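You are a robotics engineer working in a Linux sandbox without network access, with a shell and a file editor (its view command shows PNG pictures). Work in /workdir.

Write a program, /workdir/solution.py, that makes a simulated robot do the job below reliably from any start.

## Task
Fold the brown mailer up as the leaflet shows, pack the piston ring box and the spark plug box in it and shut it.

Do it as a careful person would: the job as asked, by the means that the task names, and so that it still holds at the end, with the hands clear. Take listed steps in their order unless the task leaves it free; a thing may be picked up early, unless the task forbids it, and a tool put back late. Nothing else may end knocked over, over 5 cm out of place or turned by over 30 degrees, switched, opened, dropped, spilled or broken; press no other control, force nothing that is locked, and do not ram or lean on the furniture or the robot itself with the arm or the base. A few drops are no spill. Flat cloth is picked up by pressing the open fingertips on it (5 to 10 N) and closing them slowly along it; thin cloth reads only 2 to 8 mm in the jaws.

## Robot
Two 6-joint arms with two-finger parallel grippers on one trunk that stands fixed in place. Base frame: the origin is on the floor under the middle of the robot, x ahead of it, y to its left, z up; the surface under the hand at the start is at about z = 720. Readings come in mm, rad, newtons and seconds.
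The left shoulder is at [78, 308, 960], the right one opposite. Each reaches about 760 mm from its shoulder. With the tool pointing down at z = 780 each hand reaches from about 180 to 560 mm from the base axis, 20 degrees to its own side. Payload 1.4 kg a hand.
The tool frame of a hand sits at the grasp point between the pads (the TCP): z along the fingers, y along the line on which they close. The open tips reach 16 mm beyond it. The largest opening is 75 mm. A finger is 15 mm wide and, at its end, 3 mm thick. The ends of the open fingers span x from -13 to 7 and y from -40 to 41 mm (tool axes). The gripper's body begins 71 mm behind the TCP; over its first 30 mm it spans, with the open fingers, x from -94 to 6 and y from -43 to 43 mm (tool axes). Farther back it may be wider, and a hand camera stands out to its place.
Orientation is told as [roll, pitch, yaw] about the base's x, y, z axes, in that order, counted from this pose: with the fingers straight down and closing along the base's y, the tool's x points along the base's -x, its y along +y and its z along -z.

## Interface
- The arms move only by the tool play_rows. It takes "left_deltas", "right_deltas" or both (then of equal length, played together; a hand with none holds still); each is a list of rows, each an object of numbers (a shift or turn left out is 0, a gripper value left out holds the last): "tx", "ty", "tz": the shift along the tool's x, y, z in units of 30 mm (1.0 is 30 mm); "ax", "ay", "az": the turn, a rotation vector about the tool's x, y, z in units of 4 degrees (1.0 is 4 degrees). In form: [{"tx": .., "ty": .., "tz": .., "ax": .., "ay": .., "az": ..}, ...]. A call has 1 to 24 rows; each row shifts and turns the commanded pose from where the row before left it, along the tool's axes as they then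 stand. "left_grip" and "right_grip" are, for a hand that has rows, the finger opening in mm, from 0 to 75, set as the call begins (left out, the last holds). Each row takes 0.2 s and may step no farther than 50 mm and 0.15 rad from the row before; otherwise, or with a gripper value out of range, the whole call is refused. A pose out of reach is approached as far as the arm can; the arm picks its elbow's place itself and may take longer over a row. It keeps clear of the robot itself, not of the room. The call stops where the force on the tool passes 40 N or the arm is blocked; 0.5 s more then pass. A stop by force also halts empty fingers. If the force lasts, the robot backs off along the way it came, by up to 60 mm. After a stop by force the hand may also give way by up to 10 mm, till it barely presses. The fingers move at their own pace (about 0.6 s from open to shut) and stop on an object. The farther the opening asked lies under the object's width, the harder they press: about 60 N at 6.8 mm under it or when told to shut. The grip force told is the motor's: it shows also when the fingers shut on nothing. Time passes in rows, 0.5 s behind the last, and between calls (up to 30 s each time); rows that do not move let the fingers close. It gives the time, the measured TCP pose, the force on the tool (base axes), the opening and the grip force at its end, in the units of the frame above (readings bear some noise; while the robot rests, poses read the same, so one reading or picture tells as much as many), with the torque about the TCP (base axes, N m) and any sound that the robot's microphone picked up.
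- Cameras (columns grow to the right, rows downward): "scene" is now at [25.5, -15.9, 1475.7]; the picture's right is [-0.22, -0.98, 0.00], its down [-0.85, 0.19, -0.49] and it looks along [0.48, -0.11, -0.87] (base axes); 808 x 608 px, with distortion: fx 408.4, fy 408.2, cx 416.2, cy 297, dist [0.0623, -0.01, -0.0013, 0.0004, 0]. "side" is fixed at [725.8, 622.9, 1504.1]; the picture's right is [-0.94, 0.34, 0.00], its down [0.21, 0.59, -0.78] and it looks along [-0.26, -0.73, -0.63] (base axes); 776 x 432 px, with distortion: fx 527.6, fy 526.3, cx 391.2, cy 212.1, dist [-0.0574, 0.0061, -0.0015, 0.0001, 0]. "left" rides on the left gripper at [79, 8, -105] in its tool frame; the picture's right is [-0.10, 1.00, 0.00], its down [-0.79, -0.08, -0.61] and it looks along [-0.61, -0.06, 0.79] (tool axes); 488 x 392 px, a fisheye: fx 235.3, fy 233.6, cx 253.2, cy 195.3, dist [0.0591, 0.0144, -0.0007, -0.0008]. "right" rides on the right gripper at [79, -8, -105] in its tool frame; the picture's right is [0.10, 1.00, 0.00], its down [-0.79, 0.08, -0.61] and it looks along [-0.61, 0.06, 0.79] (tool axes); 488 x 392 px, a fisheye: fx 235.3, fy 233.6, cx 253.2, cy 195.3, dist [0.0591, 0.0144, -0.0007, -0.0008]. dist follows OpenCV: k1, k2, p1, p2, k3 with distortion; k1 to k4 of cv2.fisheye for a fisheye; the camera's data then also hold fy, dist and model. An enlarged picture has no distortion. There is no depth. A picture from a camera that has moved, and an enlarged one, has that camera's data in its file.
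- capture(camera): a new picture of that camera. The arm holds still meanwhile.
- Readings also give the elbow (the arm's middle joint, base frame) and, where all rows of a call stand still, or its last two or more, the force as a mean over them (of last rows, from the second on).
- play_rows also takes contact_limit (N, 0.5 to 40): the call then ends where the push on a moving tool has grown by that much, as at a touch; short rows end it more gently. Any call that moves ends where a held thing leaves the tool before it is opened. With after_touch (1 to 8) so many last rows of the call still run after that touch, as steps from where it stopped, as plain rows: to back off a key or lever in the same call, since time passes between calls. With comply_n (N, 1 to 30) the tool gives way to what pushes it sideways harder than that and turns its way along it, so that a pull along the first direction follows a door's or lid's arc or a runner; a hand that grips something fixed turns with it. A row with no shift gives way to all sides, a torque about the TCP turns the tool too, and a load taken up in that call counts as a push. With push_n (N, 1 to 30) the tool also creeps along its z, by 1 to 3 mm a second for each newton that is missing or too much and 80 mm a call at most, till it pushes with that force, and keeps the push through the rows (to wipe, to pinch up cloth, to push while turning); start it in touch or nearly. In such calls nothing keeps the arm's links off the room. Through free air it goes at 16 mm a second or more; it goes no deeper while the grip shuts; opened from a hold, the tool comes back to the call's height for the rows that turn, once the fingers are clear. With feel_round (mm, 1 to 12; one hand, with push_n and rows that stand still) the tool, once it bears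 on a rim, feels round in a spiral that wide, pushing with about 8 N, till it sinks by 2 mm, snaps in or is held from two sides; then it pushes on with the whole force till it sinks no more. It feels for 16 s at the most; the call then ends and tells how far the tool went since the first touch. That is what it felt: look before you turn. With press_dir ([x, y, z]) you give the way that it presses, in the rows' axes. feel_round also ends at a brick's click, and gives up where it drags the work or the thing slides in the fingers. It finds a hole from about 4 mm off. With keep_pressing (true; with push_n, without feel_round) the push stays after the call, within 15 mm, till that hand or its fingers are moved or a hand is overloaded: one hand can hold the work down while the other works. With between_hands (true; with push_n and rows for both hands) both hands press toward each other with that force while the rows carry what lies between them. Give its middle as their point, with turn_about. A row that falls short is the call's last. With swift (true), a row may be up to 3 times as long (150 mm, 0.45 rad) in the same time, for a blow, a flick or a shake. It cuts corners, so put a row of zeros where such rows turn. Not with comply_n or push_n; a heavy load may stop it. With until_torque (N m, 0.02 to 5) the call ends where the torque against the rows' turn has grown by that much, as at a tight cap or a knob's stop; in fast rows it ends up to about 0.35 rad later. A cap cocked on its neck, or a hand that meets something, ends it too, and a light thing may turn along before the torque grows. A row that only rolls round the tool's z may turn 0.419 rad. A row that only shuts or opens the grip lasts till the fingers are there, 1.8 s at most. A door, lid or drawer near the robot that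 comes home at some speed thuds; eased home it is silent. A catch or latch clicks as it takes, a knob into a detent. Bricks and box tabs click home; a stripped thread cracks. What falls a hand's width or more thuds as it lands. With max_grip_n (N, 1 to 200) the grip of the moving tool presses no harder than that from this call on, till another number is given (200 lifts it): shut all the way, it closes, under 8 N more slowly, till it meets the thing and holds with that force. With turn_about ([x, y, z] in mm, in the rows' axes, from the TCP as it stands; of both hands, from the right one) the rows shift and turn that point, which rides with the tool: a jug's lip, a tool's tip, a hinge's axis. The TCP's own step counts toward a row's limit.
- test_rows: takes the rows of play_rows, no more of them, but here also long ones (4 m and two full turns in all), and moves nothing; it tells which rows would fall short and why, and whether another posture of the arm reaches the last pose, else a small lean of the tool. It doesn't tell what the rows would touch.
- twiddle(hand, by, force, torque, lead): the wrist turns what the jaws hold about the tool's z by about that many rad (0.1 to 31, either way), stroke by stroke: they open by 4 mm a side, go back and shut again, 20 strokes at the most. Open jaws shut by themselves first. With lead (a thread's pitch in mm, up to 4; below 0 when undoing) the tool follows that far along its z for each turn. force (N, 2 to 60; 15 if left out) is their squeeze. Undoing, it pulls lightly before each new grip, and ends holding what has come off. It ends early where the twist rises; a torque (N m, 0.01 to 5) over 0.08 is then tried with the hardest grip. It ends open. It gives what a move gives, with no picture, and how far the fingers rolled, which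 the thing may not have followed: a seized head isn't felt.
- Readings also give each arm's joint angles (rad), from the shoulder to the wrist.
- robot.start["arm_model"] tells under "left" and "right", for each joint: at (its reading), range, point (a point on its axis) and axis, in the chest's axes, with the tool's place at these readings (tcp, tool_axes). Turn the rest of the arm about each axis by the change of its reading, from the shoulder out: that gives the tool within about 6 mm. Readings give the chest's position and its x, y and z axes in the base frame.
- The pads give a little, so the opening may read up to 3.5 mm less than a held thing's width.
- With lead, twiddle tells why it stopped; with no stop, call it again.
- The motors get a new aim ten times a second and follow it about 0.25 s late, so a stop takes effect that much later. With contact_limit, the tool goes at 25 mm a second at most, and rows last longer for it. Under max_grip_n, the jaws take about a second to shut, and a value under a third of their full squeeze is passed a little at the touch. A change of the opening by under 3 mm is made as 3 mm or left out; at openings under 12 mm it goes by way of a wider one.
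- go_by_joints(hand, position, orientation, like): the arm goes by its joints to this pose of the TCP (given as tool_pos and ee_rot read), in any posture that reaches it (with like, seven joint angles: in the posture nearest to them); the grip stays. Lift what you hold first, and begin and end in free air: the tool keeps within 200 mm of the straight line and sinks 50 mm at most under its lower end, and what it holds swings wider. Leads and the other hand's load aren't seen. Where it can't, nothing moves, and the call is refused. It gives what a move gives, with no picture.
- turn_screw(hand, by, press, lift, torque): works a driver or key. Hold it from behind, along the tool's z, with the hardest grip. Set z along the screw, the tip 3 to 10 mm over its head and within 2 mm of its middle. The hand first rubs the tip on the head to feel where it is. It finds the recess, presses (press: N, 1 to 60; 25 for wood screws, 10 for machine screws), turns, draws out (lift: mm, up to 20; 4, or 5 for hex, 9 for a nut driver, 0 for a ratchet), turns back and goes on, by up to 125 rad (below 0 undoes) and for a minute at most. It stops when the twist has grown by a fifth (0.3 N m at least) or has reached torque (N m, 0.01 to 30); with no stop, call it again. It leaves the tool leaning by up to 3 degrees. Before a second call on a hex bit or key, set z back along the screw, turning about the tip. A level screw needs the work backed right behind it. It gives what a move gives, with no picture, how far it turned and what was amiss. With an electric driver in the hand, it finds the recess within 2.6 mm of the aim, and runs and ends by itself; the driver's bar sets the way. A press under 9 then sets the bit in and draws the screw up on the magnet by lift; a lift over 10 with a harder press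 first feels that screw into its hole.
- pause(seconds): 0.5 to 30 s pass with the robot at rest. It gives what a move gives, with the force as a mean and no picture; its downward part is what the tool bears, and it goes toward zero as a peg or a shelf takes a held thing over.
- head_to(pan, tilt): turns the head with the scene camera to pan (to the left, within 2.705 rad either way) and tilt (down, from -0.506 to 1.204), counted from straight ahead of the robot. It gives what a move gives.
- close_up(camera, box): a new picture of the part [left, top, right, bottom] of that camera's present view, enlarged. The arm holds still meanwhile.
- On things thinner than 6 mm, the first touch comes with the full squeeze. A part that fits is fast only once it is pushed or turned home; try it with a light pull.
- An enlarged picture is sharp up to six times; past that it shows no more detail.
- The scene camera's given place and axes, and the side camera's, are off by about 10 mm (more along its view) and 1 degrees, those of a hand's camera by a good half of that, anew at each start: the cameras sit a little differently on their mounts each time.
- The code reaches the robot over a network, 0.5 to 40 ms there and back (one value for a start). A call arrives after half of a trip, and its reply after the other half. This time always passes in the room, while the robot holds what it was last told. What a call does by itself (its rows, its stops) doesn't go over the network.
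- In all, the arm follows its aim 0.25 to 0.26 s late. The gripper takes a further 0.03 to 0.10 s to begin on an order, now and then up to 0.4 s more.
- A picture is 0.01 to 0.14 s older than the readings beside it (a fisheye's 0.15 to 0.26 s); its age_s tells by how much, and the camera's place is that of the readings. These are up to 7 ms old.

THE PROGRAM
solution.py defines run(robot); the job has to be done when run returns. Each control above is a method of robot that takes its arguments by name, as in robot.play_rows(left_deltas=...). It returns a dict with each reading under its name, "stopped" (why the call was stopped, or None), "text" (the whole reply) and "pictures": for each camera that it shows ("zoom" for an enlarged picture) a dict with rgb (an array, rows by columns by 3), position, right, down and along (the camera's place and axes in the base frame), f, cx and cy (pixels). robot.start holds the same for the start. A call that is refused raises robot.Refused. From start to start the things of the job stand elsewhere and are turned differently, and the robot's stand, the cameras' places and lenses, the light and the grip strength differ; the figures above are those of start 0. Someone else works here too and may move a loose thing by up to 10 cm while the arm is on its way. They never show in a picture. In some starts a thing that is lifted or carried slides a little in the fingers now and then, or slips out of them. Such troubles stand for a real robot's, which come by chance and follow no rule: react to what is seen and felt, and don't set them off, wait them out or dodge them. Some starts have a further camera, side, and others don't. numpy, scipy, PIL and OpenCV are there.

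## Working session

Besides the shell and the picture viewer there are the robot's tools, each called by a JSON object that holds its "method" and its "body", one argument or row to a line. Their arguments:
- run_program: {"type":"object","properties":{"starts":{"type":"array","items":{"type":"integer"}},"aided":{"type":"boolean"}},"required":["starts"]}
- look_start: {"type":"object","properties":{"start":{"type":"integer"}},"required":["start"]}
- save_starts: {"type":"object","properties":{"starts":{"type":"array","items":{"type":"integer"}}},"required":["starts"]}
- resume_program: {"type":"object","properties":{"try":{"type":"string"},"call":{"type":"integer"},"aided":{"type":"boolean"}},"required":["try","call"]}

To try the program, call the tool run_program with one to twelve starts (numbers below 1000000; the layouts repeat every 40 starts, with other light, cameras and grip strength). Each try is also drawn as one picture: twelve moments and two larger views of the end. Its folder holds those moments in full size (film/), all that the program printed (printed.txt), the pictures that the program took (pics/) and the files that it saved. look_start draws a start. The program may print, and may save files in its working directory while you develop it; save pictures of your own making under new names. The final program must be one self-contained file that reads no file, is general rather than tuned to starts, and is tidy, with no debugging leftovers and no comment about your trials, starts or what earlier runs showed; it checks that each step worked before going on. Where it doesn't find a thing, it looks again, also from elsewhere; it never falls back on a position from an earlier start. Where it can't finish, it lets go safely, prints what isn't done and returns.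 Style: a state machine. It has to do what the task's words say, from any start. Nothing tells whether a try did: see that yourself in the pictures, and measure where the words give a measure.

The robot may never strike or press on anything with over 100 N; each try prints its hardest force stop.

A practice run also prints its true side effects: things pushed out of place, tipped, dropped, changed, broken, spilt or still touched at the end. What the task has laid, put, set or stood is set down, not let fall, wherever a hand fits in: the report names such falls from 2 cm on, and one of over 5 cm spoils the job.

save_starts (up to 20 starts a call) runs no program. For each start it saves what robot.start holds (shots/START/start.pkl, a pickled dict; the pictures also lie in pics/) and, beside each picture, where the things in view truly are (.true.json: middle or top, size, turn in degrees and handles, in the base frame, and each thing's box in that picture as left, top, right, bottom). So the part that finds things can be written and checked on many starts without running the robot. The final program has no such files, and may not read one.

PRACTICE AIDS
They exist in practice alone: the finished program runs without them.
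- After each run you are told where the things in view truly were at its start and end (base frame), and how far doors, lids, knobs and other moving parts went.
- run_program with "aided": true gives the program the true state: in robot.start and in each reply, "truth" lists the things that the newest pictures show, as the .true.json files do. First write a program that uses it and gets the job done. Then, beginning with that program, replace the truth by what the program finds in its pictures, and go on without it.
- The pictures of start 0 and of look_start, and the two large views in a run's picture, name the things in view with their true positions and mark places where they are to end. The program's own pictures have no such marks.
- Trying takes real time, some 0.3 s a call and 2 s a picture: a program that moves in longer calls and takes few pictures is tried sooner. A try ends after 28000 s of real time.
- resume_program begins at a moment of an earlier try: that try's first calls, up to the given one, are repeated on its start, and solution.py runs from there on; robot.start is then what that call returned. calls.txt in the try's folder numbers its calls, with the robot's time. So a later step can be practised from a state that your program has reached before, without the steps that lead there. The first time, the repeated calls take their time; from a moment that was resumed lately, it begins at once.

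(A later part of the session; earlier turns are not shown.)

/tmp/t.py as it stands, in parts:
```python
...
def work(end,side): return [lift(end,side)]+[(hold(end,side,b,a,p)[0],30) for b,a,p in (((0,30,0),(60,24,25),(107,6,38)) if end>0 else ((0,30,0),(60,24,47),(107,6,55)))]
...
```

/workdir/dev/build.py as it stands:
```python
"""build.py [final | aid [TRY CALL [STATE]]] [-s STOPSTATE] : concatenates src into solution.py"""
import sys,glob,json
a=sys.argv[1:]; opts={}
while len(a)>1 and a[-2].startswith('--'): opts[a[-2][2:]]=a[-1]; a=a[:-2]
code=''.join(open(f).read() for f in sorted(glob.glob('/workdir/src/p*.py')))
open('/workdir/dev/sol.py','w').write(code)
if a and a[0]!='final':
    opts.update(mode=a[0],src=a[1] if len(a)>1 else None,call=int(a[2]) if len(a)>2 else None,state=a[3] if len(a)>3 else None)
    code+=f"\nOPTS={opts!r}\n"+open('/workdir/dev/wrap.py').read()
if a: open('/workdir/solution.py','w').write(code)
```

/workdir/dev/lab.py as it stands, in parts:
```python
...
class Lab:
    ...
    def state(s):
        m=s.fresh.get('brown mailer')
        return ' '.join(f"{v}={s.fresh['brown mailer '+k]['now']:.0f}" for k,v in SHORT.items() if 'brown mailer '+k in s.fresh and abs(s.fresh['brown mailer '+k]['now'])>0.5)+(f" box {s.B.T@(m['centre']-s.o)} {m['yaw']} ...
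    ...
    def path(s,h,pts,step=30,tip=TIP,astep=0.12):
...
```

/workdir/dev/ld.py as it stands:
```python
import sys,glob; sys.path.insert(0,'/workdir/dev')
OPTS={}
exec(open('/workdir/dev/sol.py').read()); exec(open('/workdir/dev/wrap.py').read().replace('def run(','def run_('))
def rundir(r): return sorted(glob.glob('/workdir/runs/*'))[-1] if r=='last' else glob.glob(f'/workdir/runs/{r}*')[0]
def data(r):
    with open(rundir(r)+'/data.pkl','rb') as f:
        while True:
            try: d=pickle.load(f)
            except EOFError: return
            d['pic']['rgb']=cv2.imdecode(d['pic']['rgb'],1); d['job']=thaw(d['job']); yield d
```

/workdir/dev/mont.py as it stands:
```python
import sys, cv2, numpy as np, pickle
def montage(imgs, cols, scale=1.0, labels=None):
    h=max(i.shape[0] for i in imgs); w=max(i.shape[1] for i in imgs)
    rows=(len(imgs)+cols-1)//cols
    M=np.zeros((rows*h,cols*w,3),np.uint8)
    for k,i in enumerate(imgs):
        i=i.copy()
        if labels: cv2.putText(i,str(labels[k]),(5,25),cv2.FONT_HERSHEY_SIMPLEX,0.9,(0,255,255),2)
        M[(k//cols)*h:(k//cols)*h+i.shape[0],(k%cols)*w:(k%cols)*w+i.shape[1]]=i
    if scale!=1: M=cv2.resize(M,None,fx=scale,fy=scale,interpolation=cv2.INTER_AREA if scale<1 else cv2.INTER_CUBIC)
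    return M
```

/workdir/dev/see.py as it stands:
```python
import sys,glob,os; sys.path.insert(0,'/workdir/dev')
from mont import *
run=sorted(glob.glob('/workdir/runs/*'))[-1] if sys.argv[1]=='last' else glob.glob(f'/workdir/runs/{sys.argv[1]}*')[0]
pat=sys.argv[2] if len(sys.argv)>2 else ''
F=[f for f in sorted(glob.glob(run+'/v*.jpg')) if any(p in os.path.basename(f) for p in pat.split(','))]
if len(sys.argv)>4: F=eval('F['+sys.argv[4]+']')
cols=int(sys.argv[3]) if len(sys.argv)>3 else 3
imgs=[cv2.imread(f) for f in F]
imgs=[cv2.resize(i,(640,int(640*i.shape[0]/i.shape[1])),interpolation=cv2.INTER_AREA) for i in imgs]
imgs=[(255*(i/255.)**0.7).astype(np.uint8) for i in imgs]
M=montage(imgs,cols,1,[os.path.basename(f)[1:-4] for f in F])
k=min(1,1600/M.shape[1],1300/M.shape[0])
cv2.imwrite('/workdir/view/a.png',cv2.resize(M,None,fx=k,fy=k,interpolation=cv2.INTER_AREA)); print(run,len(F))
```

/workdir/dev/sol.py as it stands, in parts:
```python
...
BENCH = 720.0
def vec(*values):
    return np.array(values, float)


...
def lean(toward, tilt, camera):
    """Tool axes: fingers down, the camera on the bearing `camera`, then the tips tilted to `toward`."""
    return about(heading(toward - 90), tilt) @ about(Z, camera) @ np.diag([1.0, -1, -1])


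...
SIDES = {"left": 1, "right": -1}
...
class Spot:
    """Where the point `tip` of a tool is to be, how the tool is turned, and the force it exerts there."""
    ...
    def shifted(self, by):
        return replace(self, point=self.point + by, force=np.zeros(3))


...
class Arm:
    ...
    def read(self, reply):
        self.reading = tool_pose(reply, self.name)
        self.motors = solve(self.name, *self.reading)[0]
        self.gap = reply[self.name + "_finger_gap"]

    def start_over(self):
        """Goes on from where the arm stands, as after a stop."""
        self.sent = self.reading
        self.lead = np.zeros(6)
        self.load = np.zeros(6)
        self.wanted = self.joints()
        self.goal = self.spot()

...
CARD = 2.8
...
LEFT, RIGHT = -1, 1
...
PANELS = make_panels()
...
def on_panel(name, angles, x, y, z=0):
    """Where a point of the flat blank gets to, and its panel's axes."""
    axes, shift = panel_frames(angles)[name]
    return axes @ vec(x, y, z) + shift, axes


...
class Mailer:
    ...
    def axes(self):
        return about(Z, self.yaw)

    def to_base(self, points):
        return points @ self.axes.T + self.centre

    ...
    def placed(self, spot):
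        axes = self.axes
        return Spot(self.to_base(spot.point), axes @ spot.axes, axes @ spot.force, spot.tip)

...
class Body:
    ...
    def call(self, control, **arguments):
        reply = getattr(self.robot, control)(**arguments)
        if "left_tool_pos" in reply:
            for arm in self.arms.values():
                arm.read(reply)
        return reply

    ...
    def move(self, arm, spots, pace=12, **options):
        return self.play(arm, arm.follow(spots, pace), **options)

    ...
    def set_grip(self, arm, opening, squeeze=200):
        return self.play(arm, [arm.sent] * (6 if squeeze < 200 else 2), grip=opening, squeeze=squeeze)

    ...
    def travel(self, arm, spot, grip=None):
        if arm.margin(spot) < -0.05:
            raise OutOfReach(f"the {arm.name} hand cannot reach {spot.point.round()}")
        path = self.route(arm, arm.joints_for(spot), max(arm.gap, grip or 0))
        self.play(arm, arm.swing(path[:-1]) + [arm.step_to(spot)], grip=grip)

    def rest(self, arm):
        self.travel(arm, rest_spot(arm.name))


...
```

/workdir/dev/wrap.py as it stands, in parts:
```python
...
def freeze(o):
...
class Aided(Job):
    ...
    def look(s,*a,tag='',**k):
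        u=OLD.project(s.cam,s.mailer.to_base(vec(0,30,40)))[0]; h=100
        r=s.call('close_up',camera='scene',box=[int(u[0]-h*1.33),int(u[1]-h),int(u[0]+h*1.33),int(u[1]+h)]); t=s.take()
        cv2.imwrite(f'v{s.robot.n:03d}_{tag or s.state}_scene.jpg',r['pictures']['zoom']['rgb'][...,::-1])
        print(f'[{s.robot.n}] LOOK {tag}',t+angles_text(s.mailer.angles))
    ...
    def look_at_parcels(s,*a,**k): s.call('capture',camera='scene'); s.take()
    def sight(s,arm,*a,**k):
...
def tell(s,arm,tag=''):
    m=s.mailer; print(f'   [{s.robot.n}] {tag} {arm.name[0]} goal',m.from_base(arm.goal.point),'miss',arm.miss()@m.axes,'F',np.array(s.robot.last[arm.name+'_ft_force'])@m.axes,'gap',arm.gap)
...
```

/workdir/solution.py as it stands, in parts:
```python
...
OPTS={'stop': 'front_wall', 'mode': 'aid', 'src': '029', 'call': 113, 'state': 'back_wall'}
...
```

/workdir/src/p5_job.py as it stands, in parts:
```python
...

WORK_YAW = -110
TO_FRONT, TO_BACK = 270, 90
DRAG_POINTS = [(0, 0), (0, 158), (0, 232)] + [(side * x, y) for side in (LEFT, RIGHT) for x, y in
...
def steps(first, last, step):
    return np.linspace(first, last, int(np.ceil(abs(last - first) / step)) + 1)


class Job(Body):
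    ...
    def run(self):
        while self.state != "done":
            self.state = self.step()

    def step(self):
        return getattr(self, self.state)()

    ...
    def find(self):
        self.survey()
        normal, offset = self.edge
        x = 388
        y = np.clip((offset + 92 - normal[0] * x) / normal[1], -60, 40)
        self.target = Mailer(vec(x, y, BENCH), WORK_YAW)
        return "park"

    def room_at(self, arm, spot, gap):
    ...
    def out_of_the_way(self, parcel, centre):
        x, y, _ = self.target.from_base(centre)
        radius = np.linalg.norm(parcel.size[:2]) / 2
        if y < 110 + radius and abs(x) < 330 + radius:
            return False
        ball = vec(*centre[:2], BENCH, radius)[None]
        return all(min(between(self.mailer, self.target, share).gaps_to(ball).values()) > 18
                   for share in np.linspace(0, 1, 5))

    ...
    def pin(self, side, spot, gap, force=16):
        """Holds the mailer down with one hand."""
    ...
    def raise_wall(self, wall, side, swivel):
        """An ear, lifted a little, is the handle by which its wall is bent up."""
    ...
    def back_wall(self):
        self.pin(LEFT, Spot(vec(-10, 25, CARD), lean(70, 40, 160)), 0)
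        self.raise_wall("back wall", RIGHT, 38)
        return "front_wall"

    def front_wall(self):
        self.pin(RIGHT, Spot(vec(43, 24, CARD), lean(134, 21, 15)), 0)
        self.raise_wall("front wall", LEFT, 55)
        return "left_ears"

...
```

```bash
cd /workdir; python3 - <<'EOF'
s=open('src/p5_job.py').read()
s=s.replace('WORK_YAW = -110','WORK_YAW = -90')
s=s.replace('''        x = 388
        y = np.clip((offset + 92 - normal[0] * x) / normal[1], -60, 40)
        self.target = Mailer(vec(x, y, BENCH), WORK_YAW)
''','''        places = [vec(x, y, BENCH) for x in range(400, 470, 5) for y in range(-120, 45, 5)]
        places = [place for place in places if (Mailer(place, WORK_YAW).to_base(FLOOR_CORNERS) @ normal).min() > offset + 12]
        self.target = Mailer(min(places, key=lambda place: np.hypot(2.5 * (place[0] - 400), place[1] - 20)), WORK_YAW)
''')
s=s.replace('TO_FRONT, TO_BACK = 270, 90','FLOOR_CORNERS = np.c_[PANELS["floor"].outline, np.zeros(4)]\nTO_FRONT, TO_BACK = 270, 90')
s=s.replace('if y < 110 + radius and abs(x) < 330 + radius:','if y < 185 + radius and abs(x) < 310 + radius:')
s=s.replace('''        self.pin(LEFT, Spot(vec(-10, 25, CARD), lean(70, 40, 160)), 0)
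        self.raise_wall("back wall", RIGHT, 38)''','''        self.pin(RIGHT, Spot(vec(10, 25, CARD), lean(111, 37, 21)), 0)
        self.raise_wall("back wall", LEFT, 38)''')
s=s.replace('vec(43, 24, CARD), lean(134, 21, 15)','vec(16, 20, CARD), lean(143, 23, 16)')
open('src/p5_job.py','w').write(s)
EOF
python3 dev/build.py aid --stop front_wall --e 170
```

```text
(no output)
```

{"method": "run_program", "body": {
  "starts": [5],
  "aided": true
}}

```text
start 5: the program crashed; ended at 17 s after 14 calls; force stops 0; side effects: none; picture: runs/041_start5/film.png
truly, at the start (base frame, mm): brown mailer middle [341.0, -71.0, 721.0], turned -121.0 degrees; piston ring box middle [530.0, 145.0, 728.0], turned -90.0 degrees; brown mailer inside top [344.0, -73.0, 723.0], turned -121.0 degrees; spark plug box middle [362.0, 154.0, 730.0], turned 167.0 degrees; brown mailer right back ear middle [353.0, -201.0, 721.0], turned to 0.0 degrees (shut 90.0, open 0.0); brown mailer right lid wing middle [426.0, -236.0, 721.0], turned to 0.0 degrees (shut 90.0, open 0.0); brown mailer back wall middle [409.0, -113.0, 721.0], turned to -0.0 degrees (shut 90.0, open 0.0); brown mailer lid middle [476.0, -154.0, 721.0], turned to -0.0 degrees (shut 90.0, open 0.0); brown mailer right outer wall middle [280.0, -170.0, 721.0], turned to -0.0 degrees (shut 90.0, open 0.0); brown mailer right wall top middle [263.0, -198.0, 721.0], turned to -0.0 degrees (shut 90.0, open 0.0); brown mailer right inner wall middle [247.0, -225.0, 721.0], turned to -0.0 degrees (shut 90.0, open 0.0); brown mailer tuck flap middle [540.0, -193.0, 721.0], turned to -0.0 degrees (shut 90.0, open 0.0); lapping stick middle [350.0, -370.0, 729.0], turned -127.0 degrees; brown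 mailer left inner wall middle [435.0, 83.0, 721.0], turned to -0.0 degrees (shut 90.0, open 0.0); brown mailer left lid wing middle [526.0, -72.0, 721.0], turned to 0.0 degrees (shut 90.0, open 0.0); brown mailer left back ear middle [462.0, -23.0, 721.0], turned to 0.0 degrees (shut 90.0, open 0.0)
truly, at the end (base frame, mm): brown mailer middle [341.0, -71.0, 721.0], turned -121.0 degrees; piston ring box middle [527.0, 146.0, 728.0], turned -87.0 degrees; brown mailer inside top [344.0, -73.0, 723.0], turned -121.0 degrees; spark plug box middle [362.0, 154.0, 730.0], turned 167.0 degrees; brown mailer left inner wall middle [435.0, 83.0, 721.0], turned to -0.0 degrees (shut 90.0, open 0.0); brown mailer left wall top middle [418.0, 55.0, 721.0], turned to -0.0 degrees (shut 90.0, open 0.0); wire brush middle [262.0, -474.0, 740.0], turned -60.0 degrees; brown mailer left outer wall middle [401.0, 27.0, 721.0], turned to -0.0 degrees (shut 90.0, open 0.0); lapping stick middle [350.0, -370.0, 729.0], turned -127.0 degrees; brown mailer left back ear middle [462.0, -23.0, 721.0], turned to 0.0 degrees (shut 90.0, open 0.0); piston middle [417.0, -530.0, 743.0], turned -105.0 degrees; brown mailer left front ear middle [328.0, 59.0, 721.0], turned to -0.0 degrees (shut 90.0, open 0.0); brown mailer left lid wing middle [526.0, -72.0, 721.0], turned to 0.0 degrees (shut 90.0, open 0.0); spark plug middle [107.0, -498.0, 728.0], turned -85.0 degrees; brown mailer right inner wall middle [247.0, -225.0, 721.0], turned to -0.0 degrees (shut 90.0, open 0.0); steel rinsing cup middle [361.0, -658.0, 758.0], turned -135.0 degrees
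truly, parts that move: brown mailer right back ear turns from 90 (shut) to 0 (open) degrees: 0 at the start, 0 to 0 on the way, 0 at the end; brown mailer right lid wing turns from 90 (shut) to 0 (open) degrees: 0 at the start, 0 to 0 on the way, 0 at the end; brown mailer back wall turns from 90 (shut) to 0 (open) degrees: -0 at the start, -0 to -0 on the way, -0 at the end; brown mailer lid turns from 90 (shut) to 0 (open) degrees: -0 at the start, -0 to -0 on the way, -0 at the end; brown mailer right outer wall turns from 90 (shut) to 0 (open) degrees: -0 at the start, -0 to -0 on the way, -0 at the end; brown mailer right wall top turns from 90 (shut) to 0 (open) degrees: -0 at the start, -0 to -0 on the way, -0 at the end; brown mailer right inner wall turns from 90 (shut) to 0 (open) degrees: -0 at the start, -0 to -0 on the way, -0 at the end; brown mailer tuck flap turns from 90 (shut) to 0 (open) degrees: -0 at the start, -0 to -0 on the way, -0 at the end
== [0] find
== [4] park
piston ring box left 90.0 20 [613.3 375.5 726.1]
[6] SIGHT l corr [-2.6 11.1 23. ] inl 272 / 321
   [13] gripped l goal [-279.6   52.5    6.1] miss [-0.6 -2.2  0.1] F [-0.3 -0.7  2.3] gap 54.2
   [14] STOP stopped in row 5 (left hand): the held thing left the tool; the commanded pose is now the measured one
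Traceback (most recent call last):
  File "solution.py", line 1000, in run
    try: job.run()
         ~~~~~~~^^
  File "solution.py", line 583, in run
    self.state = self.step()
                 ~~~~~~~~~^^
  File "solution.py", line 998, in logged
    print(f'== [{tap.n}]',s.state); return step(s)
                                           ~~~~^^^
  File "solution.py", line 586, in step
    return getattr(self, self.state)()
           ~~~~~~~~~~~~~~~~~~~~~~~~~^^
  File "solution.py", line 667, in park
    self.move(arm, [arm.goal.shifted(32 * Z), place.shifted(32 * Z), place.shifted(5 * Z)], pace=25)
    ~~~~~~~~~^^^^^^^^^^^^^^^^^^^^^^^^^^^^^^^^^^^^^^^^^^^^^^^^^^^^^^^^^^^^^^^^^^^^^^^^^^^^^^^^^^^^^^^
  File "solution.py", line 469, in move
    return self.play(arm, arm.follow(spots, pace), **options)
           ~~~~~~~~~^^^^^^^^^^^^^^^^^^^^^^^^^^^^^^^^^^^^^^^^^
  File "solution.py", line 466, in play
    return self.play_together({arm: commands}, **options)
           ~~~~~~~~~~~~~~~~~~^^^^^^^^^^^^^^^^^^^^^^^^^^^^
  File "solution.py", line 461, in play_together
    raise Setback(reply["stopped"] or "a row fell short")
<run_path>.Setback: stopped in row 5 (left hand): the held thing left the tool; the commanded pose is now the measured one
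```

```bash
cd /workdir; python3 - <<'EOF'
s=open('src/p5_job.py').read()
s=s.replace('''        while self.state != "done":
            self.state = self.step()

''','''        setbacks = 0
        while self.state != "done":
            try:
                self.state, setbacks = self.step(), 0
            except Setback as reason:
                setbacks += 1
                print(f"setback at {self.state}: {reason}")
                if setbacks > self.patience:
                    return
                self.recover()

    patience = 3

    def recover(self):
        """Lets go, takes both hands out of the work and looks at everything anew."""
        for arm in sorted(self.arms.values(), key=lambda arm: SIDES[arm.name] == -(self.pinning or 0)):
            arm.start_over()
            if arm.goal.point[2] < BENCH + 140:
                self.set_grip(arm, min(75, arm.gap + 20))
                self.move(arm, [arm.goal.shifted(-40 * arm.goal.axes[:, 2])])
        self.pinning = None
        for parcel in self.parcels:
            parcel.held = False
        for arm in self.arms.values():
            self.rest(arm)
        self.look_at_parcels()

''')
open('src/p5_job.py','w').write(s)
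s=open('dev/wrap.py').read()
s=s.replace("        print(f'== [{tap.n}]',s.state); return step(s)","        s.patience=3 if s.state in('park','drag') else int(OPTS.get('patience',0))\n        print(f'== [{tap.n}]',s.state); return step(s)")
open('dev/wrap.py','w').write(s)
EOF
python3 dev/build.py aid --stop front_wall --e 170
```

```text
(no output)
```

{"method": "run_program", "body": {
  "starts": [5],
  "aided": true
}}

```text
start 5: the program ran to its end; ended at 206 s after 140 calls; force stops 1, the hardest at 40 N; side effects: spares mailer is still touched; spares mailer left back ear is still touched; picture: runs/042_start5/film.png
truly, at the start (base frame, mm): brown mailer middle [341.0, -71.0, 721.0], turned -121.0 degrees; piston ring box middle [530.0, 145.0, 728.0], turned -90.0 degrees; brown mailer inside top [344.0, -73.0, 723.0], turned -121.0 degrees; spark plug box middle [362.0, 154.0, 730.0], turned 167.0 degrees; brown mailer right back ear middle [353.0, -201.0, 721.0], turned to 0.0 degrees (shut 90.0, open 0.0); brown mailer right lid wing middle [426.0, -236.0, 721.0], turned to 0.0 degrees (shut 90.0, open 0.0); brown mailer back wall middle [409.0, -113.0, 721.0], turned to -0.0 degrees (shut 90.0, open 0.0); brown mailer lid middle [476.0, -154.0, 721.0], turned to -0.0 degrees (shut 90.0, open 0.0); brown mailer right outer wall middle [280.0, -170.0, 721.0], turned to -0.0 degrees (shut 90.0, open 0.0); brown mailer right wall top middle [263.0, -198.0, 721.0], turned to -0.0 degrees (shut 90.0, open 0.0); brown mailer right inner wall middle [247.0, -225.0, 721.0], turned to -0.0 degrees (shut 90.0, open 0.0); brown mailer tuck flap middle [540.0, -193.0, 721.0], turned to -0.0 degrees (shut 90.0, open 0.0); lapping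 stick middle [350.0, -370.0, 729.0], turned -127.0 degrees; brown mailer left inner wall middle [435.0, 83.0, 721.0], turned to -0.0 degrees (shut 90.0, open 0.0); brown mailer left lid wing middle [526.0, -72.0, 721.0], turned to 0.0 degrees (shut 90.0, open 0.0); brown mailer left back ear middle [462.0, -23.0, 721.0], turned to 0.0 degrees (shut 90.0, open 0.0)
truly, at the end (base frame, mm): brown mailer middle [376.0, 18.0, 721.0], turned -101.0 degrees; piston ring box middle [602.0, 379.0, 728.0], turned 9.0 degrees; brown mailer inside top [380.0, 17.0, 723.0], turned -101.0 degrees; spark plug box middle [613.0, 285.0, 730.0], turned 175.0 degrees; brown mailer left back ear middle [456.0, 108.0, 748.0], turned to 19.3 degrees (shut 90.0, open 0.0); brown mailer back wall middle [443.0, 5.0, 745.0], turned to 53.6 degrees (shut 90.0, open 0.0); brown mailer left outer wall middle [398.0, 132.0, 722.0], turned to 0.5 degrees (shut 90.0, open 0.0); brown mailer left wall top middle [405.0, 164.0, 722.0], turned to -0.1 degrees (shut 90.0, open 0.0); brown mailer left lid wing middle [507.0, 90.0, 809.0], turned to -0.1 degrees (shut 90.0, open 0.0); brown mailer left inner wall middle [411.0, 195.0, 722.0], turned to 0.1 degrees (shut 90.0, open 0.0); brown mailer front wall middle [298.0, 34.0, 722.0], turned to 0.2 degrees (shut 90.0, open 0.0); brown mailer right back ear middle [422.0, -97.0, 744.0], turned to -1.4 degrees (shut 90.0, open 0.0); brown mailer right outer wall middle [354.0, -95.0, 722.0], turned to 0.6 degrees (shut 90.0, open 0.0); brown mailer lid middle [488.0, -4.0, 809.0], turned to 0.4 degrees (shut 90.0, open 0.0); brown mailer right front ear middle [279.0, -69.0, 722.0], turned to 1.2 degrees (shut 90.0, open 0.0); brown mailer right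 wall top middle [347.0, -127.0, 722.0], turned to 0.7 degrees (shut 90.0, open 0.0)
truly, parts that move: brown mailer right back ear turns from 90 (shut) to 0 (open) degrees: 0 at the start, -1.8 to 0 on the way, -1.4 at the end; brown mailer right lid wing turns from 90 (shut) to 0 (open) degrees: 0 at the start, 0 to 0 on the way, 0 at the end; brown mailer back wall turns from 90 (shut) to 0 (open) degrees: -0 at the start, -0 to 104.5 on the way, 53.6 at the end; brown mailer lid turns from 90 (shut) to 0 (open) degrees: -0 at the start, -0.1 to 0.4 on the way, 0.4 at the end; brown mailer right outer wall turns from 90 (shut) to 0 (open) degrees: -0 at the start, -0 to 3.1 on the way, 0.6 at the end; brown mailer right wall top turns from 90 (shut) to 0 (open) degrees: -0 at the start, -0.1 to 0.7 on the way, 0.7 at the end; brown mailer right inner wall turns from 90 (shut) to 0 (open) degrees: -0 at the start, -0 to 0.1 on the way, 0 at the end; brown mailer tuck flap turns from 90 (shut) to 0 (open) degrees: -0 at the start, -0 to -0 on the way, 0 at the end
 SIGHT l corr [ 0.3  0.4 -1.2] inl 256 / 313
right [180.    0.    3.8] [ 0.2  0.1 -1. ]
[71] SIGHT r corr [0.1 0.7 0.5] inl 246 / 312
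   [78] dragged l goal [-185.7   -9.     3.8] miss [ 1.4 -3.4 -3. ] F [0.5 4.  8.4] gap 0.0
   [78] dragged r goal [165.   72.    3.8] miss [  9.7 -28.1   3.7] F [ 0.5 -0.5  1.4] gap 0.0
[82] LOOK  box 369,23,1 -100 t0 | 
left [-180.    -0.     3.8] [ 0.2 -0.  -1. ]
[84] SIGHT l corr [-1.9 -4.7 -1.3] inl 243 / 310
right [180.    0.    3.8] [ 0.2  0.1 -1. ]
[86] SIGHT r corr [-0.3  1.1  0.5] inl 274 / 318
   [93] dragged l goal [-179.7   -0.2    3.8] miss [-0.  -6.2 -2.9] F [-5.6 -0.6 12. ] gap 0.0
   [93] dragged r goal [174.8  62.3   3.8] miss [  5.3 -28.5   3.6] F [ 1.5 -2.8  1.3] gap 0.0
[97] LOOK  box 375,23,1 -98 t0 | 
== [97] back_wall
[100] SIGHT r corr [ 2.2  5.  -0.2] inl 194 / 212
   [102] pin r goal [10.  25.   2.8] miss [3.1 3.8 1. ] F [ 1.7 -1.4 16.9] gap 0.0
[104] SIGHT l corr [-0.7 -2.1  1. ] inl 226 / 244
   [111] lifted l goal [-116.6   75.    31.2] miss [ 1.2 -5.5  3.4] F [-3.7  0.9  1. ] gap 40.3
[112] LOOK lifted box 375,23,0 -98 t0 | lbe=40
[114] LOOK  box 375,23,0 -98 t0 | lbe=15
[116] SIGHT l corr [-3.6 -3.4 -0.7] inl 117 / 153
[119] before at [-136.6   79.1    4.2] ff [0. 0. 0.] F [-1.7 -1.   2.3] box 375,23,0 -98 t0 |  lbe=15.4
[124] astride at [-102.8   83.    17.4] ff [0. 0. 0.] F [-3.   3.3  1.4] box 375,23,0 -98 t0 |  lbe=15.4
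[126] pinched at [-99.4  80.1  13.4] ff [0. 0. 0.] F [-0.8  0.9  0.8] box 375,23,0 -98 t0 |  lbe=30.1
   [127] steered l goal [-104.9   65.9   28.7] miss [-3.5  5.   4. ] F [0.5 4.  0. ] gap 2.7
[128] LOOK steered box 375,23,0 -98 t0 | B=29 lbe=30
   [129] steered l goal [-107.3   52.3   30.8] miss [-1.1  7.8  3.7] F [-0.7 -1.2 -1.2] gap 2.5
[130] LOOK steered box 376,23,1 -99 t0 | B=66 lbe=17
   [131] steered l goal [-108.3   39.5   27.8] miss [-5.1  8.3 -9. ] F [-6.3  2.6  1.3] gap 2.5
[132] LOOK steered box 380,23,4 -101 t3 | B=102 lbe=9 lw=-8 ro=2
   [135] settled l goal [-108.9   31.8   27.8] miss [ -5.7   3.8 -11.1] F [-10.6   1.    1.8] gap 2.5
[136] LOOK settled box 382,22,5 -102 t3 | B=104 lbe=9 lw=-9 rbe=-2 ro=3
   [140] STOP stopped in row 1 (right hand): the force on the tool passed its limit at 40 N (the readings are from after the stop); the commanded pose is now the measured one
setback at back_wall: stopped in row 1 (right hand): the force on the tool passed its limit at 40 N (the readings are from after the stop); the commanded pose is now the measured one
```

```bash
cd /workdir; head -40 runs/042_start5/printed.txt | cut -c1-140; tail -8 runs/042_start5/log.txt | cut -c1-130;  python3 dev/see.py last _tip,steered,settled,side 3
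```

```text
== [0] find
== [4] park
piston ring box left 90.0 20 [613.3 375.5 726.1]
[6] SIGHT l corr [-2.2 12.  23.6] inl 263 / 319
   [15] gripped l goal [-279.6   52.5    6.1] miss [-1.1  4.9 -0.1] F [-0.7 -0.3 -0.1] gap 54.2
   [17] down l goal [-522.9    3.5    6.1] miss [-2.2  1.7 -1.7] F [ 2.7 -3.7  5.5] gap 54.2
[602. 379. 728.] 9.0
spark plug box left 167.0 30 [645.  269.7 727. ]
[23] SIGHT l corr [ 3.9 13.3 -2.1] inl 159 / 229
   [30] gripped l goal [-205.2  -93.1    7. ] miss [  1.6 -13.1  -0.8] F [-0.6 -0.1  0.8] gap 23.4
   [32] down l goal [-448.6   85.1    7. ] miss [-4.1  5.4  4. ] F [0.  0.1 2.8] gap 23.4
[613. 285. 730.] 175.0
== [36] drag
left [-180.    -0.     3.8] [ 0.2 -0.1 -1. ]
[38] SIGHT l corr [-1.5  1.   2. ] inl 262 / 326
right [102.   77.    3.8] [ 0.2  0.1 -1. ]
[40] SIGHT r corr [-10.4  11.9   6.2] inl 314 / 353
   [47] dragged l goal [-262.7  -89.     3.8] miss [ 0.5 -3.6 -2.9] F [1.6 4.1 6.8] gap 0.0
   [47] dragged r goal [-60.6 122.2   3.8] miss [22.5 -2.2  7.1] F [ 3.  -1.3  1.8] gap 0.0
[51] LOOK  box 370,2,1 -105 t0 | 
left [-180.     0.     3.8] [ 0.2 -0.1 -1. ]
[53] SIGHT l corr [-0.9  4.5  1.6] inl 262 / 319
right [180.   -0.    3.8] [ 0.2  0.1 -1. ]
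[55] SIGHT r corr [ 1.1 -3.2 -1.7] inl 259 / 311
   [63] dragged l goal [-199.   -22.3    3.8] miss [-4.3 -4.7 -4.2] F [2.2 4.7 9.1] gap 0.0
   [63] dragged r goal [148.7  70.9   3.8] miss [ 13.7 -28.9   1.9] F [ 0.5 -1.7  0.5] gap 0.0
[67] LOOK  box 367,17,1 -103 t0 | 
left [-180.    -0.     3.8] [ 0.2 -0.1 -1. ]
[69] SIGHT l corr [ 0.3  0.4 -1.2] inl 256 / 313
right [180.    0.    3.8] [ 0.2  0.1 -1. ]
[71] SIGHT r corr [0.1 0.7 0.5] inl 246 / 312
   [78] dragged l goal [-185.7   -9.     3.8] miss [ 1.4 -3.4 -3. ] F [0.5 4.  8.4] gap 0.0
   [78] dragged r goal [165.   72.    3.8] miss [  9.7 -28.1   3.7] F [ 0.5 -0.5  1.4] gap 0.0
[82] LOOK  box 369,23,1 -100 t0 | 
left [-180.    -0.     3.8] [ 0.2 -0.  -1. ]
[84] SIGHT l corr [-1.9 -4.7 -1.3] inl 243 / 310
right [180.    0.    3.8] [ 0.2  0.1 -1. ]
[86] SIGHT r corr [-0.3  1.1  0.5] inl 274 / 318
   [93] dragged l goal [-179.7   -0.2    3.8] miss [-0.  -6.2 -2.9] F [-5.6 -0.6 12. ] gap 0.0
   [93] dragged r goal [174.8  62.3   3.8] miss [  5.3 -28.5   3.6] F [ 1.5 -2.8  1.3] gap 0.0
[127] l n7 goal [-104.9   65.9   28.7] ff [ 0.  0. -2.] miss [-3.5  5.   4. ] rot [ 3.4  1.4 -1.4] F [0.5 4.  0. ] g 2.7 | lead [ 
[129] l n6 goal [-107.3   52.3   30.8] ff [ 0.  0. -2.] miss [-1.1  7.8  3.7] rot [ 3.8  1.7 -1.6] F [-0.7 -1.2 -1.2] g 2.5 | lead
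[131] l n7 goal [-108.3   39.5   27.8] ff [ 0.  0. -2.] miss [-5.1  8.3 -9. ] rot [ 2.9  6.4 -0.3] F [-6.3  2.6  1.3] g 2.5 | lead
[133] l n1 goal [-108.9   31.8   27.8] ff [ 0.  0. -2.] miss [-4.5  9.2 -8.4] rot [2.7 6.2 0.1] F [-10.8  -1.2   0.6] g 2.5 | lead
[134] l n1 goal [-108.9   31.8   27.8] ff [ 0.  0. -2.] miss [-5.7  6.5 -9.5] rot [1.6 5.9 0.7] F [-11.   -0.1   0.1] g 2.5 | lead
[135] l n1 goal [-108.9   31.8   27.8] ff [ 0.  0. -2.] miss [ -5.7   3.8 -11.1] rot [0.7 5.9 0.9] F [-10.6   1.    1.8] g 2.5 | l
[139] l n4 goal [-108.2   47.1   29.9] ff [0. 0. 0.] miss [-3.2  7.7 -5.1] rot [ 3.1  5.3 -1.8] F [-1.9 -2.6  0.2] g 2.5 | lead [ 
[140] l n2 goal [-108.2   47.1   29.9] ff [0. 0. 0.] miss [-0.2  5.5 -2.3] rot [ 2.8  3.7 -1.8] F [ 0.9 -0.2  1.2] g 22.5 | lead [
/workdir/runs/042_start5 8
```

View /workdir/view/a.png

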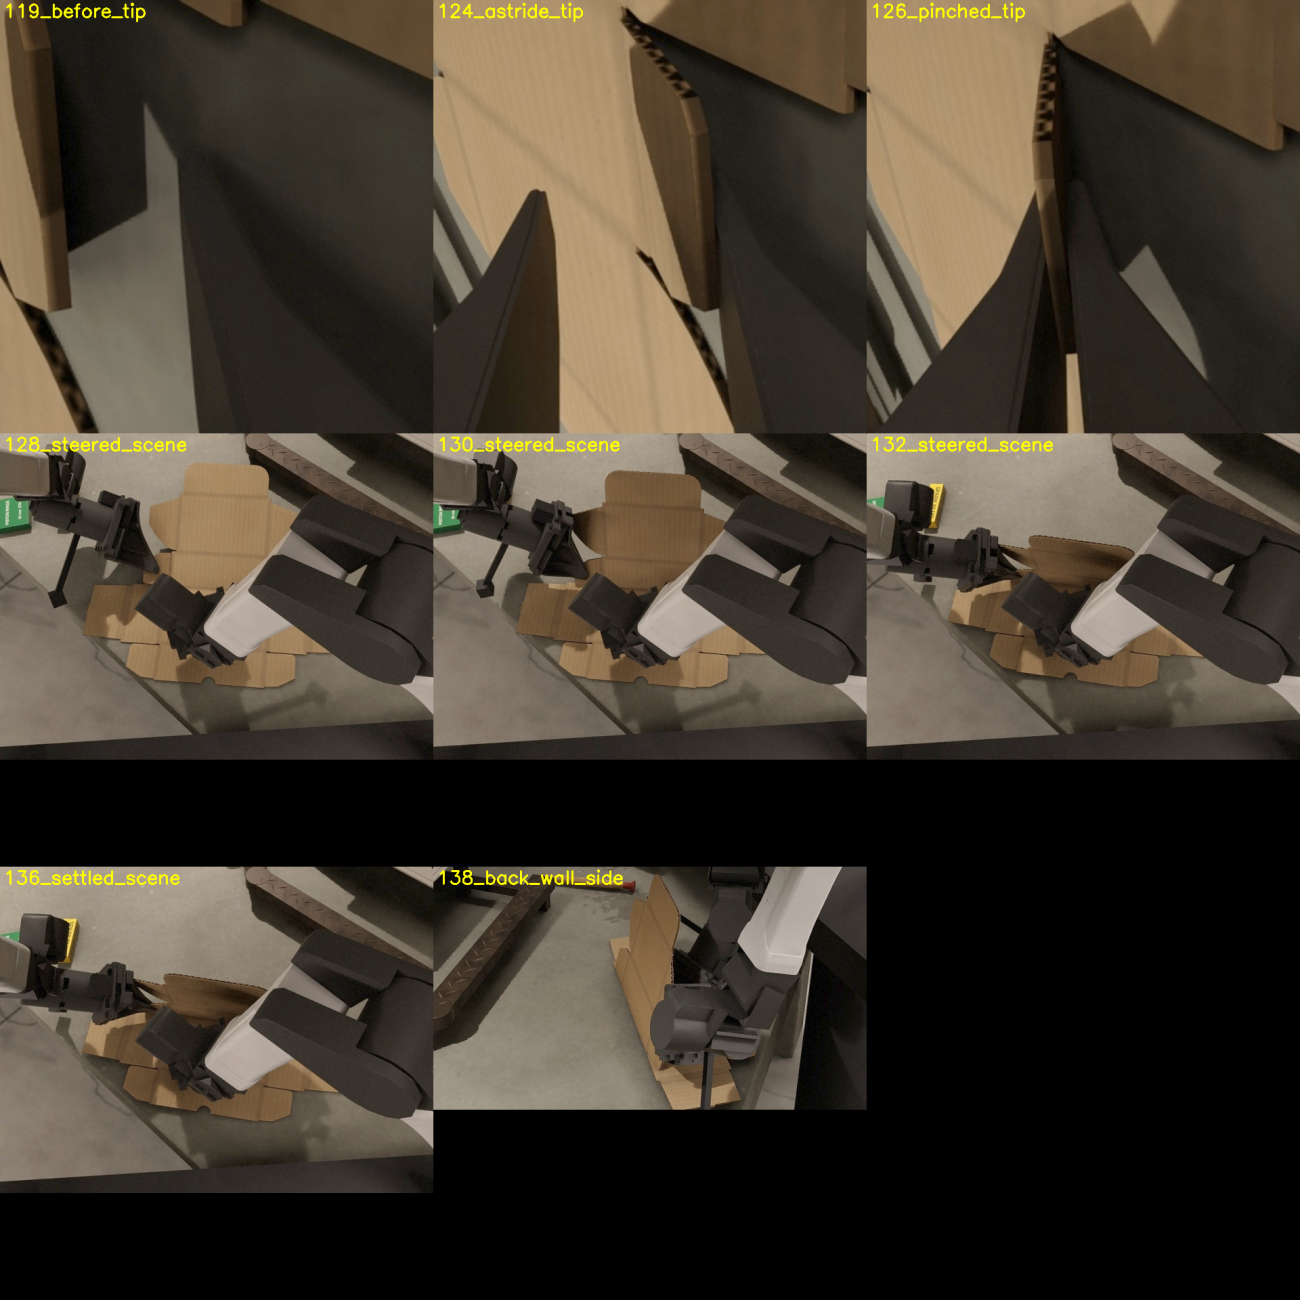

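```bash
cd /workdir; ls runs/042_start5/film runs/042_start5; python3 - <<'EOF'
import cv2,glob
im=cv2.imread('/workdir/runs/042_start5/film.png'); h=im.shape[0]; cv2.imwrite('/workdir/view/a.png',im[int(h*0.6):])
EOF
```

```text
runs/042_start5:
calls.txt
data.pkl
film
film.png
log.txt
pics
printed.txt
solution.py
state.pkl
v006_park_left.jpg
v023_park_left.jpg
v038_drag_left.jpg
v040_drag_right.jpg
v051_drag_scene.jpg
v053_drag_left.jpg
v055_drag_right.jpg
v067_drag_scene.jpg
v069_drag_left.jpg
v071_drag_right.jpg
v082_drag_scene.jpg
v084_drag_left.jpg
v086_drag_right.jpg
v097_drag_scene.jpg
v100_back_wall_right.jpg
v104_back_wall_left.jpg
v112_lifted_scene.jpg
v114_back_wall_scene.jpg
v116_back_wall_left.jpg
v119_before_tip.jpg
v124_astride_tip.jpg
v126_pinched_tip.jpg
v128_steered_scene.jpg
v130_steered_scene.jpg
v132_steered_scene.jpg
v136_settled_scene.jpg
v138_back_wall_side.jpg

runs/042_start5/film:
00_0s.png
01_17s.png
02_29s.png
03_44s.png
04_55s.png
05_74s.png
06_89s.png
07_109s.png
08_123s.png
09_155s.png
10_175s.png
11_206s.png
```

View /workdir/view/a.png

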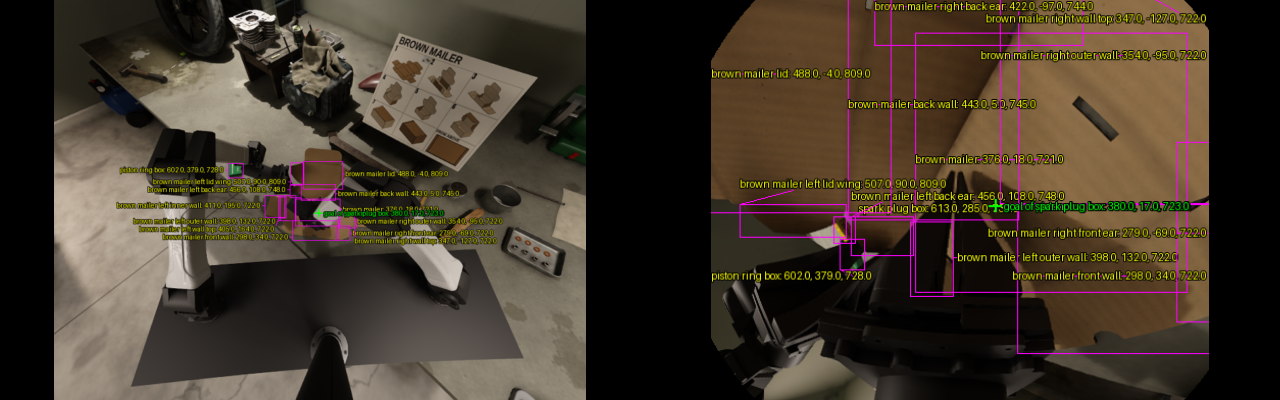

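```bash
cd /workdir
cat > dev/exp.py <<'EOF'
def exp(self):
    arm,name=self.arms[LEFT],"left back ear"
    self.pinning=RIGHT
    def sp(a,f=1):
        p,E=on_panel(name,{name:a},-118,75); ax=lean(0,np.interp(a,[15,60,170],[45,35,10]),270); p=p-E[:,2]*3; p[2]=max(p[2],3)
        return Spot(p,ax,f*E[:,2]*(0.5+a/90))
    self.travel(arm,self.mailer.placed(sp(0,0).shifted(vec(-25,0,15))),grip=0); self.sight(arm)
    self.work(arm,[sp(0,0).shifted(vec(-20,0,0)),sp(5,0)],pace=6)
    def cycle(top,back,hold=0,n=1):
        for i in range(n):
            self.work(arm,[sp(a) for a in steps(back,top,12)],pace=9)
            if i==n-1:
                if hold: self.call('pause',seconds=30); self.call('pause',seconds=30)
                self.look(tag=f'at{top}'); self.tell(arm)
            self.work(arm,[sp(a,0) for a in steps(top,back,15)],pace=10)
        self.look(tag='rest')
    cycle(90,15); cycle(90,20,n=4); cycle(90,20,hold=1); cycle(135,40); cycle(178,60)
    self.work(arm,[sp(a) for a in steps(60,178,12)]+[replace(sp(180),force=-12*Z)],pace=9); self.look(tag='pressed'); self.tell(arm)
    self.work(arm,[sp(a,0) for a in steps(180,60,15)],pace=10); self.look(tag='rest')
    return 'done'
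Job.exp=exp
EOF
python3 - <<'EOF'
import pickle,sys
sys.path.insert(0,'/workdir/dev')
from ld import *
# store a resumable job state at any picture call
def add(run,n):
    D=rundir(run); H=pickle.load(open(D+'/state.pkl','rb'))
    for d in data(run):
        if d['n']==n: H[n]=freeze(d['job']); pickle.dump(H,open(D+'/state.pkl','wb')); print('ok',d['state'])
add('042',114)
EOF
cat > dev/addstate.py <<'EOF'
import sys; sys.path.insert(0,'/workdir/dev')
from ld import *
run,n=sys.argv[1],int(sys.argv[2]); D=rundir(run); H=pickle.load(open(D+'/state.pkl','rb'))
for d in data(run):
    if d['n']==n: H[n]=freeze(d['job']); pickle.dump(H,open(D+'/state.pkl','wb')); print('ok',d['state'])
EOF
python3 dev/build.py aid 042 114 exp
```

```text
ok back_wall
```

{"method": "resume_program", "body": {
  "try": "042_start5",
  "call": 114,
  "aided": true
}}

```text
start 5: the program ran to its end; ended at 290 s after 35 calls; force stops 0; side effects: spares mailer is still touched; picture: runs/043_start5/film.png
truly, at the start (base frame, mm): brown mailer middle [341.0, -71.0, 721.0], turned -121.0 degrees; piston ring box middle [530.0, 145.0, 728.0], turned -90.0 degrees; brown mailer inside top [344.0, -73.0, 723.0], turned -121.0 degrees; spark plug box middle [362.0, 154.0, 730.0], turned 167.0 degrees; brown mailer right back ear middle [353.0, -201.0, 721.0], turned to 0.0 degrees (shut 90.0, open 0.0); brown mailer right lid wing middle [426.0, -236.0, 721.0], turned to 0.0 degrees (shut 90.0, open 0.0); brown mailer back wall middle [409.0, -113.0, 721.0], turned to -0.0 degrees (shut 90.0, open 0.0); brown mailer lid middle [476.0, -154.0, 721.0], turned to -0.0 degrees (shut 90.0, open 0.0); brown mailer right outer wall middle [280.0, -170.0, 721.0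], turned to -0.0 degrees (shut 90.0, open 0.0); brown mailer right wall top middle [263.0, -198.0, 721.0], turned to -0.0 degrees (shut 90.0, open 0.0); brown mailer right inner wall middle [247.0, -225.0, 721.0], turned to -0.0 degrees (shut 90.0, open 0.0); brown mailer tuck flap middle [540.0, -193.0, 721.0], turned to -0.0 degrees (shut 90.0, open 0.0); lapping stick middle [350.0, -370.0, 729.0], turned -127.0 degrees; brown mailer left inner wall middle [435.0, 83.0, 721.0], turned to -0.0 degrees (shut 90.0, open 0.0); brown mailer left lid wing middle [526.0, -72.0, 721.0], turned to 0.0 degrees (shut 90.0, open 0.0); brown mailer left back ear middle [462.0, -23.0, 721.0], turned to 0.0 degrees (shut 90.0, open 0.0)
truly, at the end (base frame, mm): brown mailer middle [376.0, 23.0, 721.0], turned -98.0 degrees; piston ring box middle [602.0, 379.0, 728.0], turned 9.0 degrees; brown mailer inside top [379.0, 22.0, 723.0], turned -98.0 degrees; spark plug box middle [613.0, 285.0, 730.0], turned 175.0 degrees; brown mailer left back ear middle [464.0, 91.0, 743.0], turned to 98.1 degrees (shut 90.0, open 0.0); brown mailer back wall middle [455.0, 12.0, 721.0], turned to -0.0 degrees (shut 90.0, open 0.0); brown mailer left outer wall middle [392.0, 137.0, 722.0], turned to 0.0 degrees (shut 90.0, open 0.0); brown mailer left wall top middle [396.0, 170.0, 722.0], turned to -0.1 degrees (shut 90.0, open 0.0); brown mailer left lid wing middle [546.0, 96.0, 722.0], turned to 0.0 degrees (shut 90.0, open 0.0); brown mailer front wall middle [297.0, 34.0, 722.0], turned to 0.1 degrees (shut 90.0, open 0.0); brown mailer right outer wall middle [359.0, -91.0, 722.0], turned to 0.0 degrees (shut 90.0, open 0.0); brown mailer left inner wall middle [401.0, 201.0, 722.0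], turned to 0.1 degrees (shut 90.0, open 0.0); brown mailer right back ear middle [439.0, -91.0, 722.0], turned to 0.0 degrees (shut 90.0, open 0.0); brown mailer right front ear middle [283.0, -70.0, 722.0], turned to 0.0 degrees (shut 90.0, open 0.0); brown mailer right wall top middle [355.0, -124.0, 722.0], turned to -0.0 degrees (shut 90.0, open 0.0); brown mailer lid middle [532.0, 1.0, 722.0], turned to 0.0 degrees (shut 90.0, open 0.0)
truly, parts that move: brown mailer right back ear turns from 90 (shut) to 0 (open) degrees: 0 at the start, 0 to 0 on the way, 0 at the end; brown mailer right lid wing turns from 90 (shut) to 0 (open) degrees: 0 at the start, 0 to 0 on the way, 0 at the end; brown mailer back wall turns from 90 (shut) to 0 (open) degrees: -0 at the start, -0 to -0 on the way, -0 at the end; brown mailer lid turns from 90 (shut) to 0 (open) degrees: -0 at the start, -0 to -0 on the way, 0 at the end; brown mailer right outer wall turns from 90 (shut) to 0 (open) degrees: -0 at the start, -0 to -0 on the way, 0 at the end; brown mailer right wall top turns from 90 (shut) to 0 (open) degrees: -0 at the start, -0.1 to -0 on the way, -0 at the end; brown mailer right inner wall turns from 90 (shut) to 0 (open) degrees: -0 at the start, -0 to 0.1 on the way, 0 at the end; brown mailer tuck flap turns from 90 (shut) to 0 (open) degrees: -0 at the start, -0 to -0 on the way, 0 at the end
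== [114] exp
[116] SIGHT l corr [-3.8 -1.1 -0.6] inl 177 / 203
[119] LOOK at90 box 375,23,0 -98 t0 | lbe=99
   [119]  l goal [-85.4  75.   37. ] miss [-3.1  0.3  0.9] F [-1.2 -0.7  0.2] gap 0.0
[121] LOOK rest box 375,23,0 -98 t0 | lbe=48
[129] LOOK at90 box 375,23,0 -98 t0 | lbe=99
   [129]  l goal [-85.4  75.   37. ] miss [-3.4 -0.9 -1. ] F [-1.1 -1.  -0.9] gap 0.0
[131] LOOK rest box 375,23,0 -98 t0 | lbe=54
[135] LOOK at90 box 375,23,0 -98 t0 | lbe=100
   [135]  l goal [-85.4  75.   37. ] miss [-4.9 -2.9 -5.2] F [-1.5  0.1 -0.3] gap 0.0
[137] LOOK rest box 375,23,0 -98 t0 | lbe=59
[139] LOOK at135 box 375,23,0 -98 t0 | lbe=141
   [139]  l goal [-59.3  75.   28.7] miss [-3.3 -1.7  0.3] F [-1.5 -1.6  0.3] gap 0.0
[141] LOOK rest box 375,23,0 -98 t0 | lbe=72
[143] LOOK at178 box 376,23,0 -98 t0 | lbe=172
   [143]  l goal [-46.8  74.    5.6] miss [-0.4 -2.  -3.9] F [-1.6 -5.6  4.5] gap 0.0
[145] LOOK rest box 376,23,0 -98 t0 | lbe=90
[147] LOOK pressed box 376,23,0 -98 t0 | lbe=172
   [147]  l goal [-46.8  75.    4.4] miss [-0.7 -1.1 -7.6] F [-0.5 -1.6 14.5] gap 0.0
[149] LOOK rest box 376,23,0 -98 t0 | lbe=98
```

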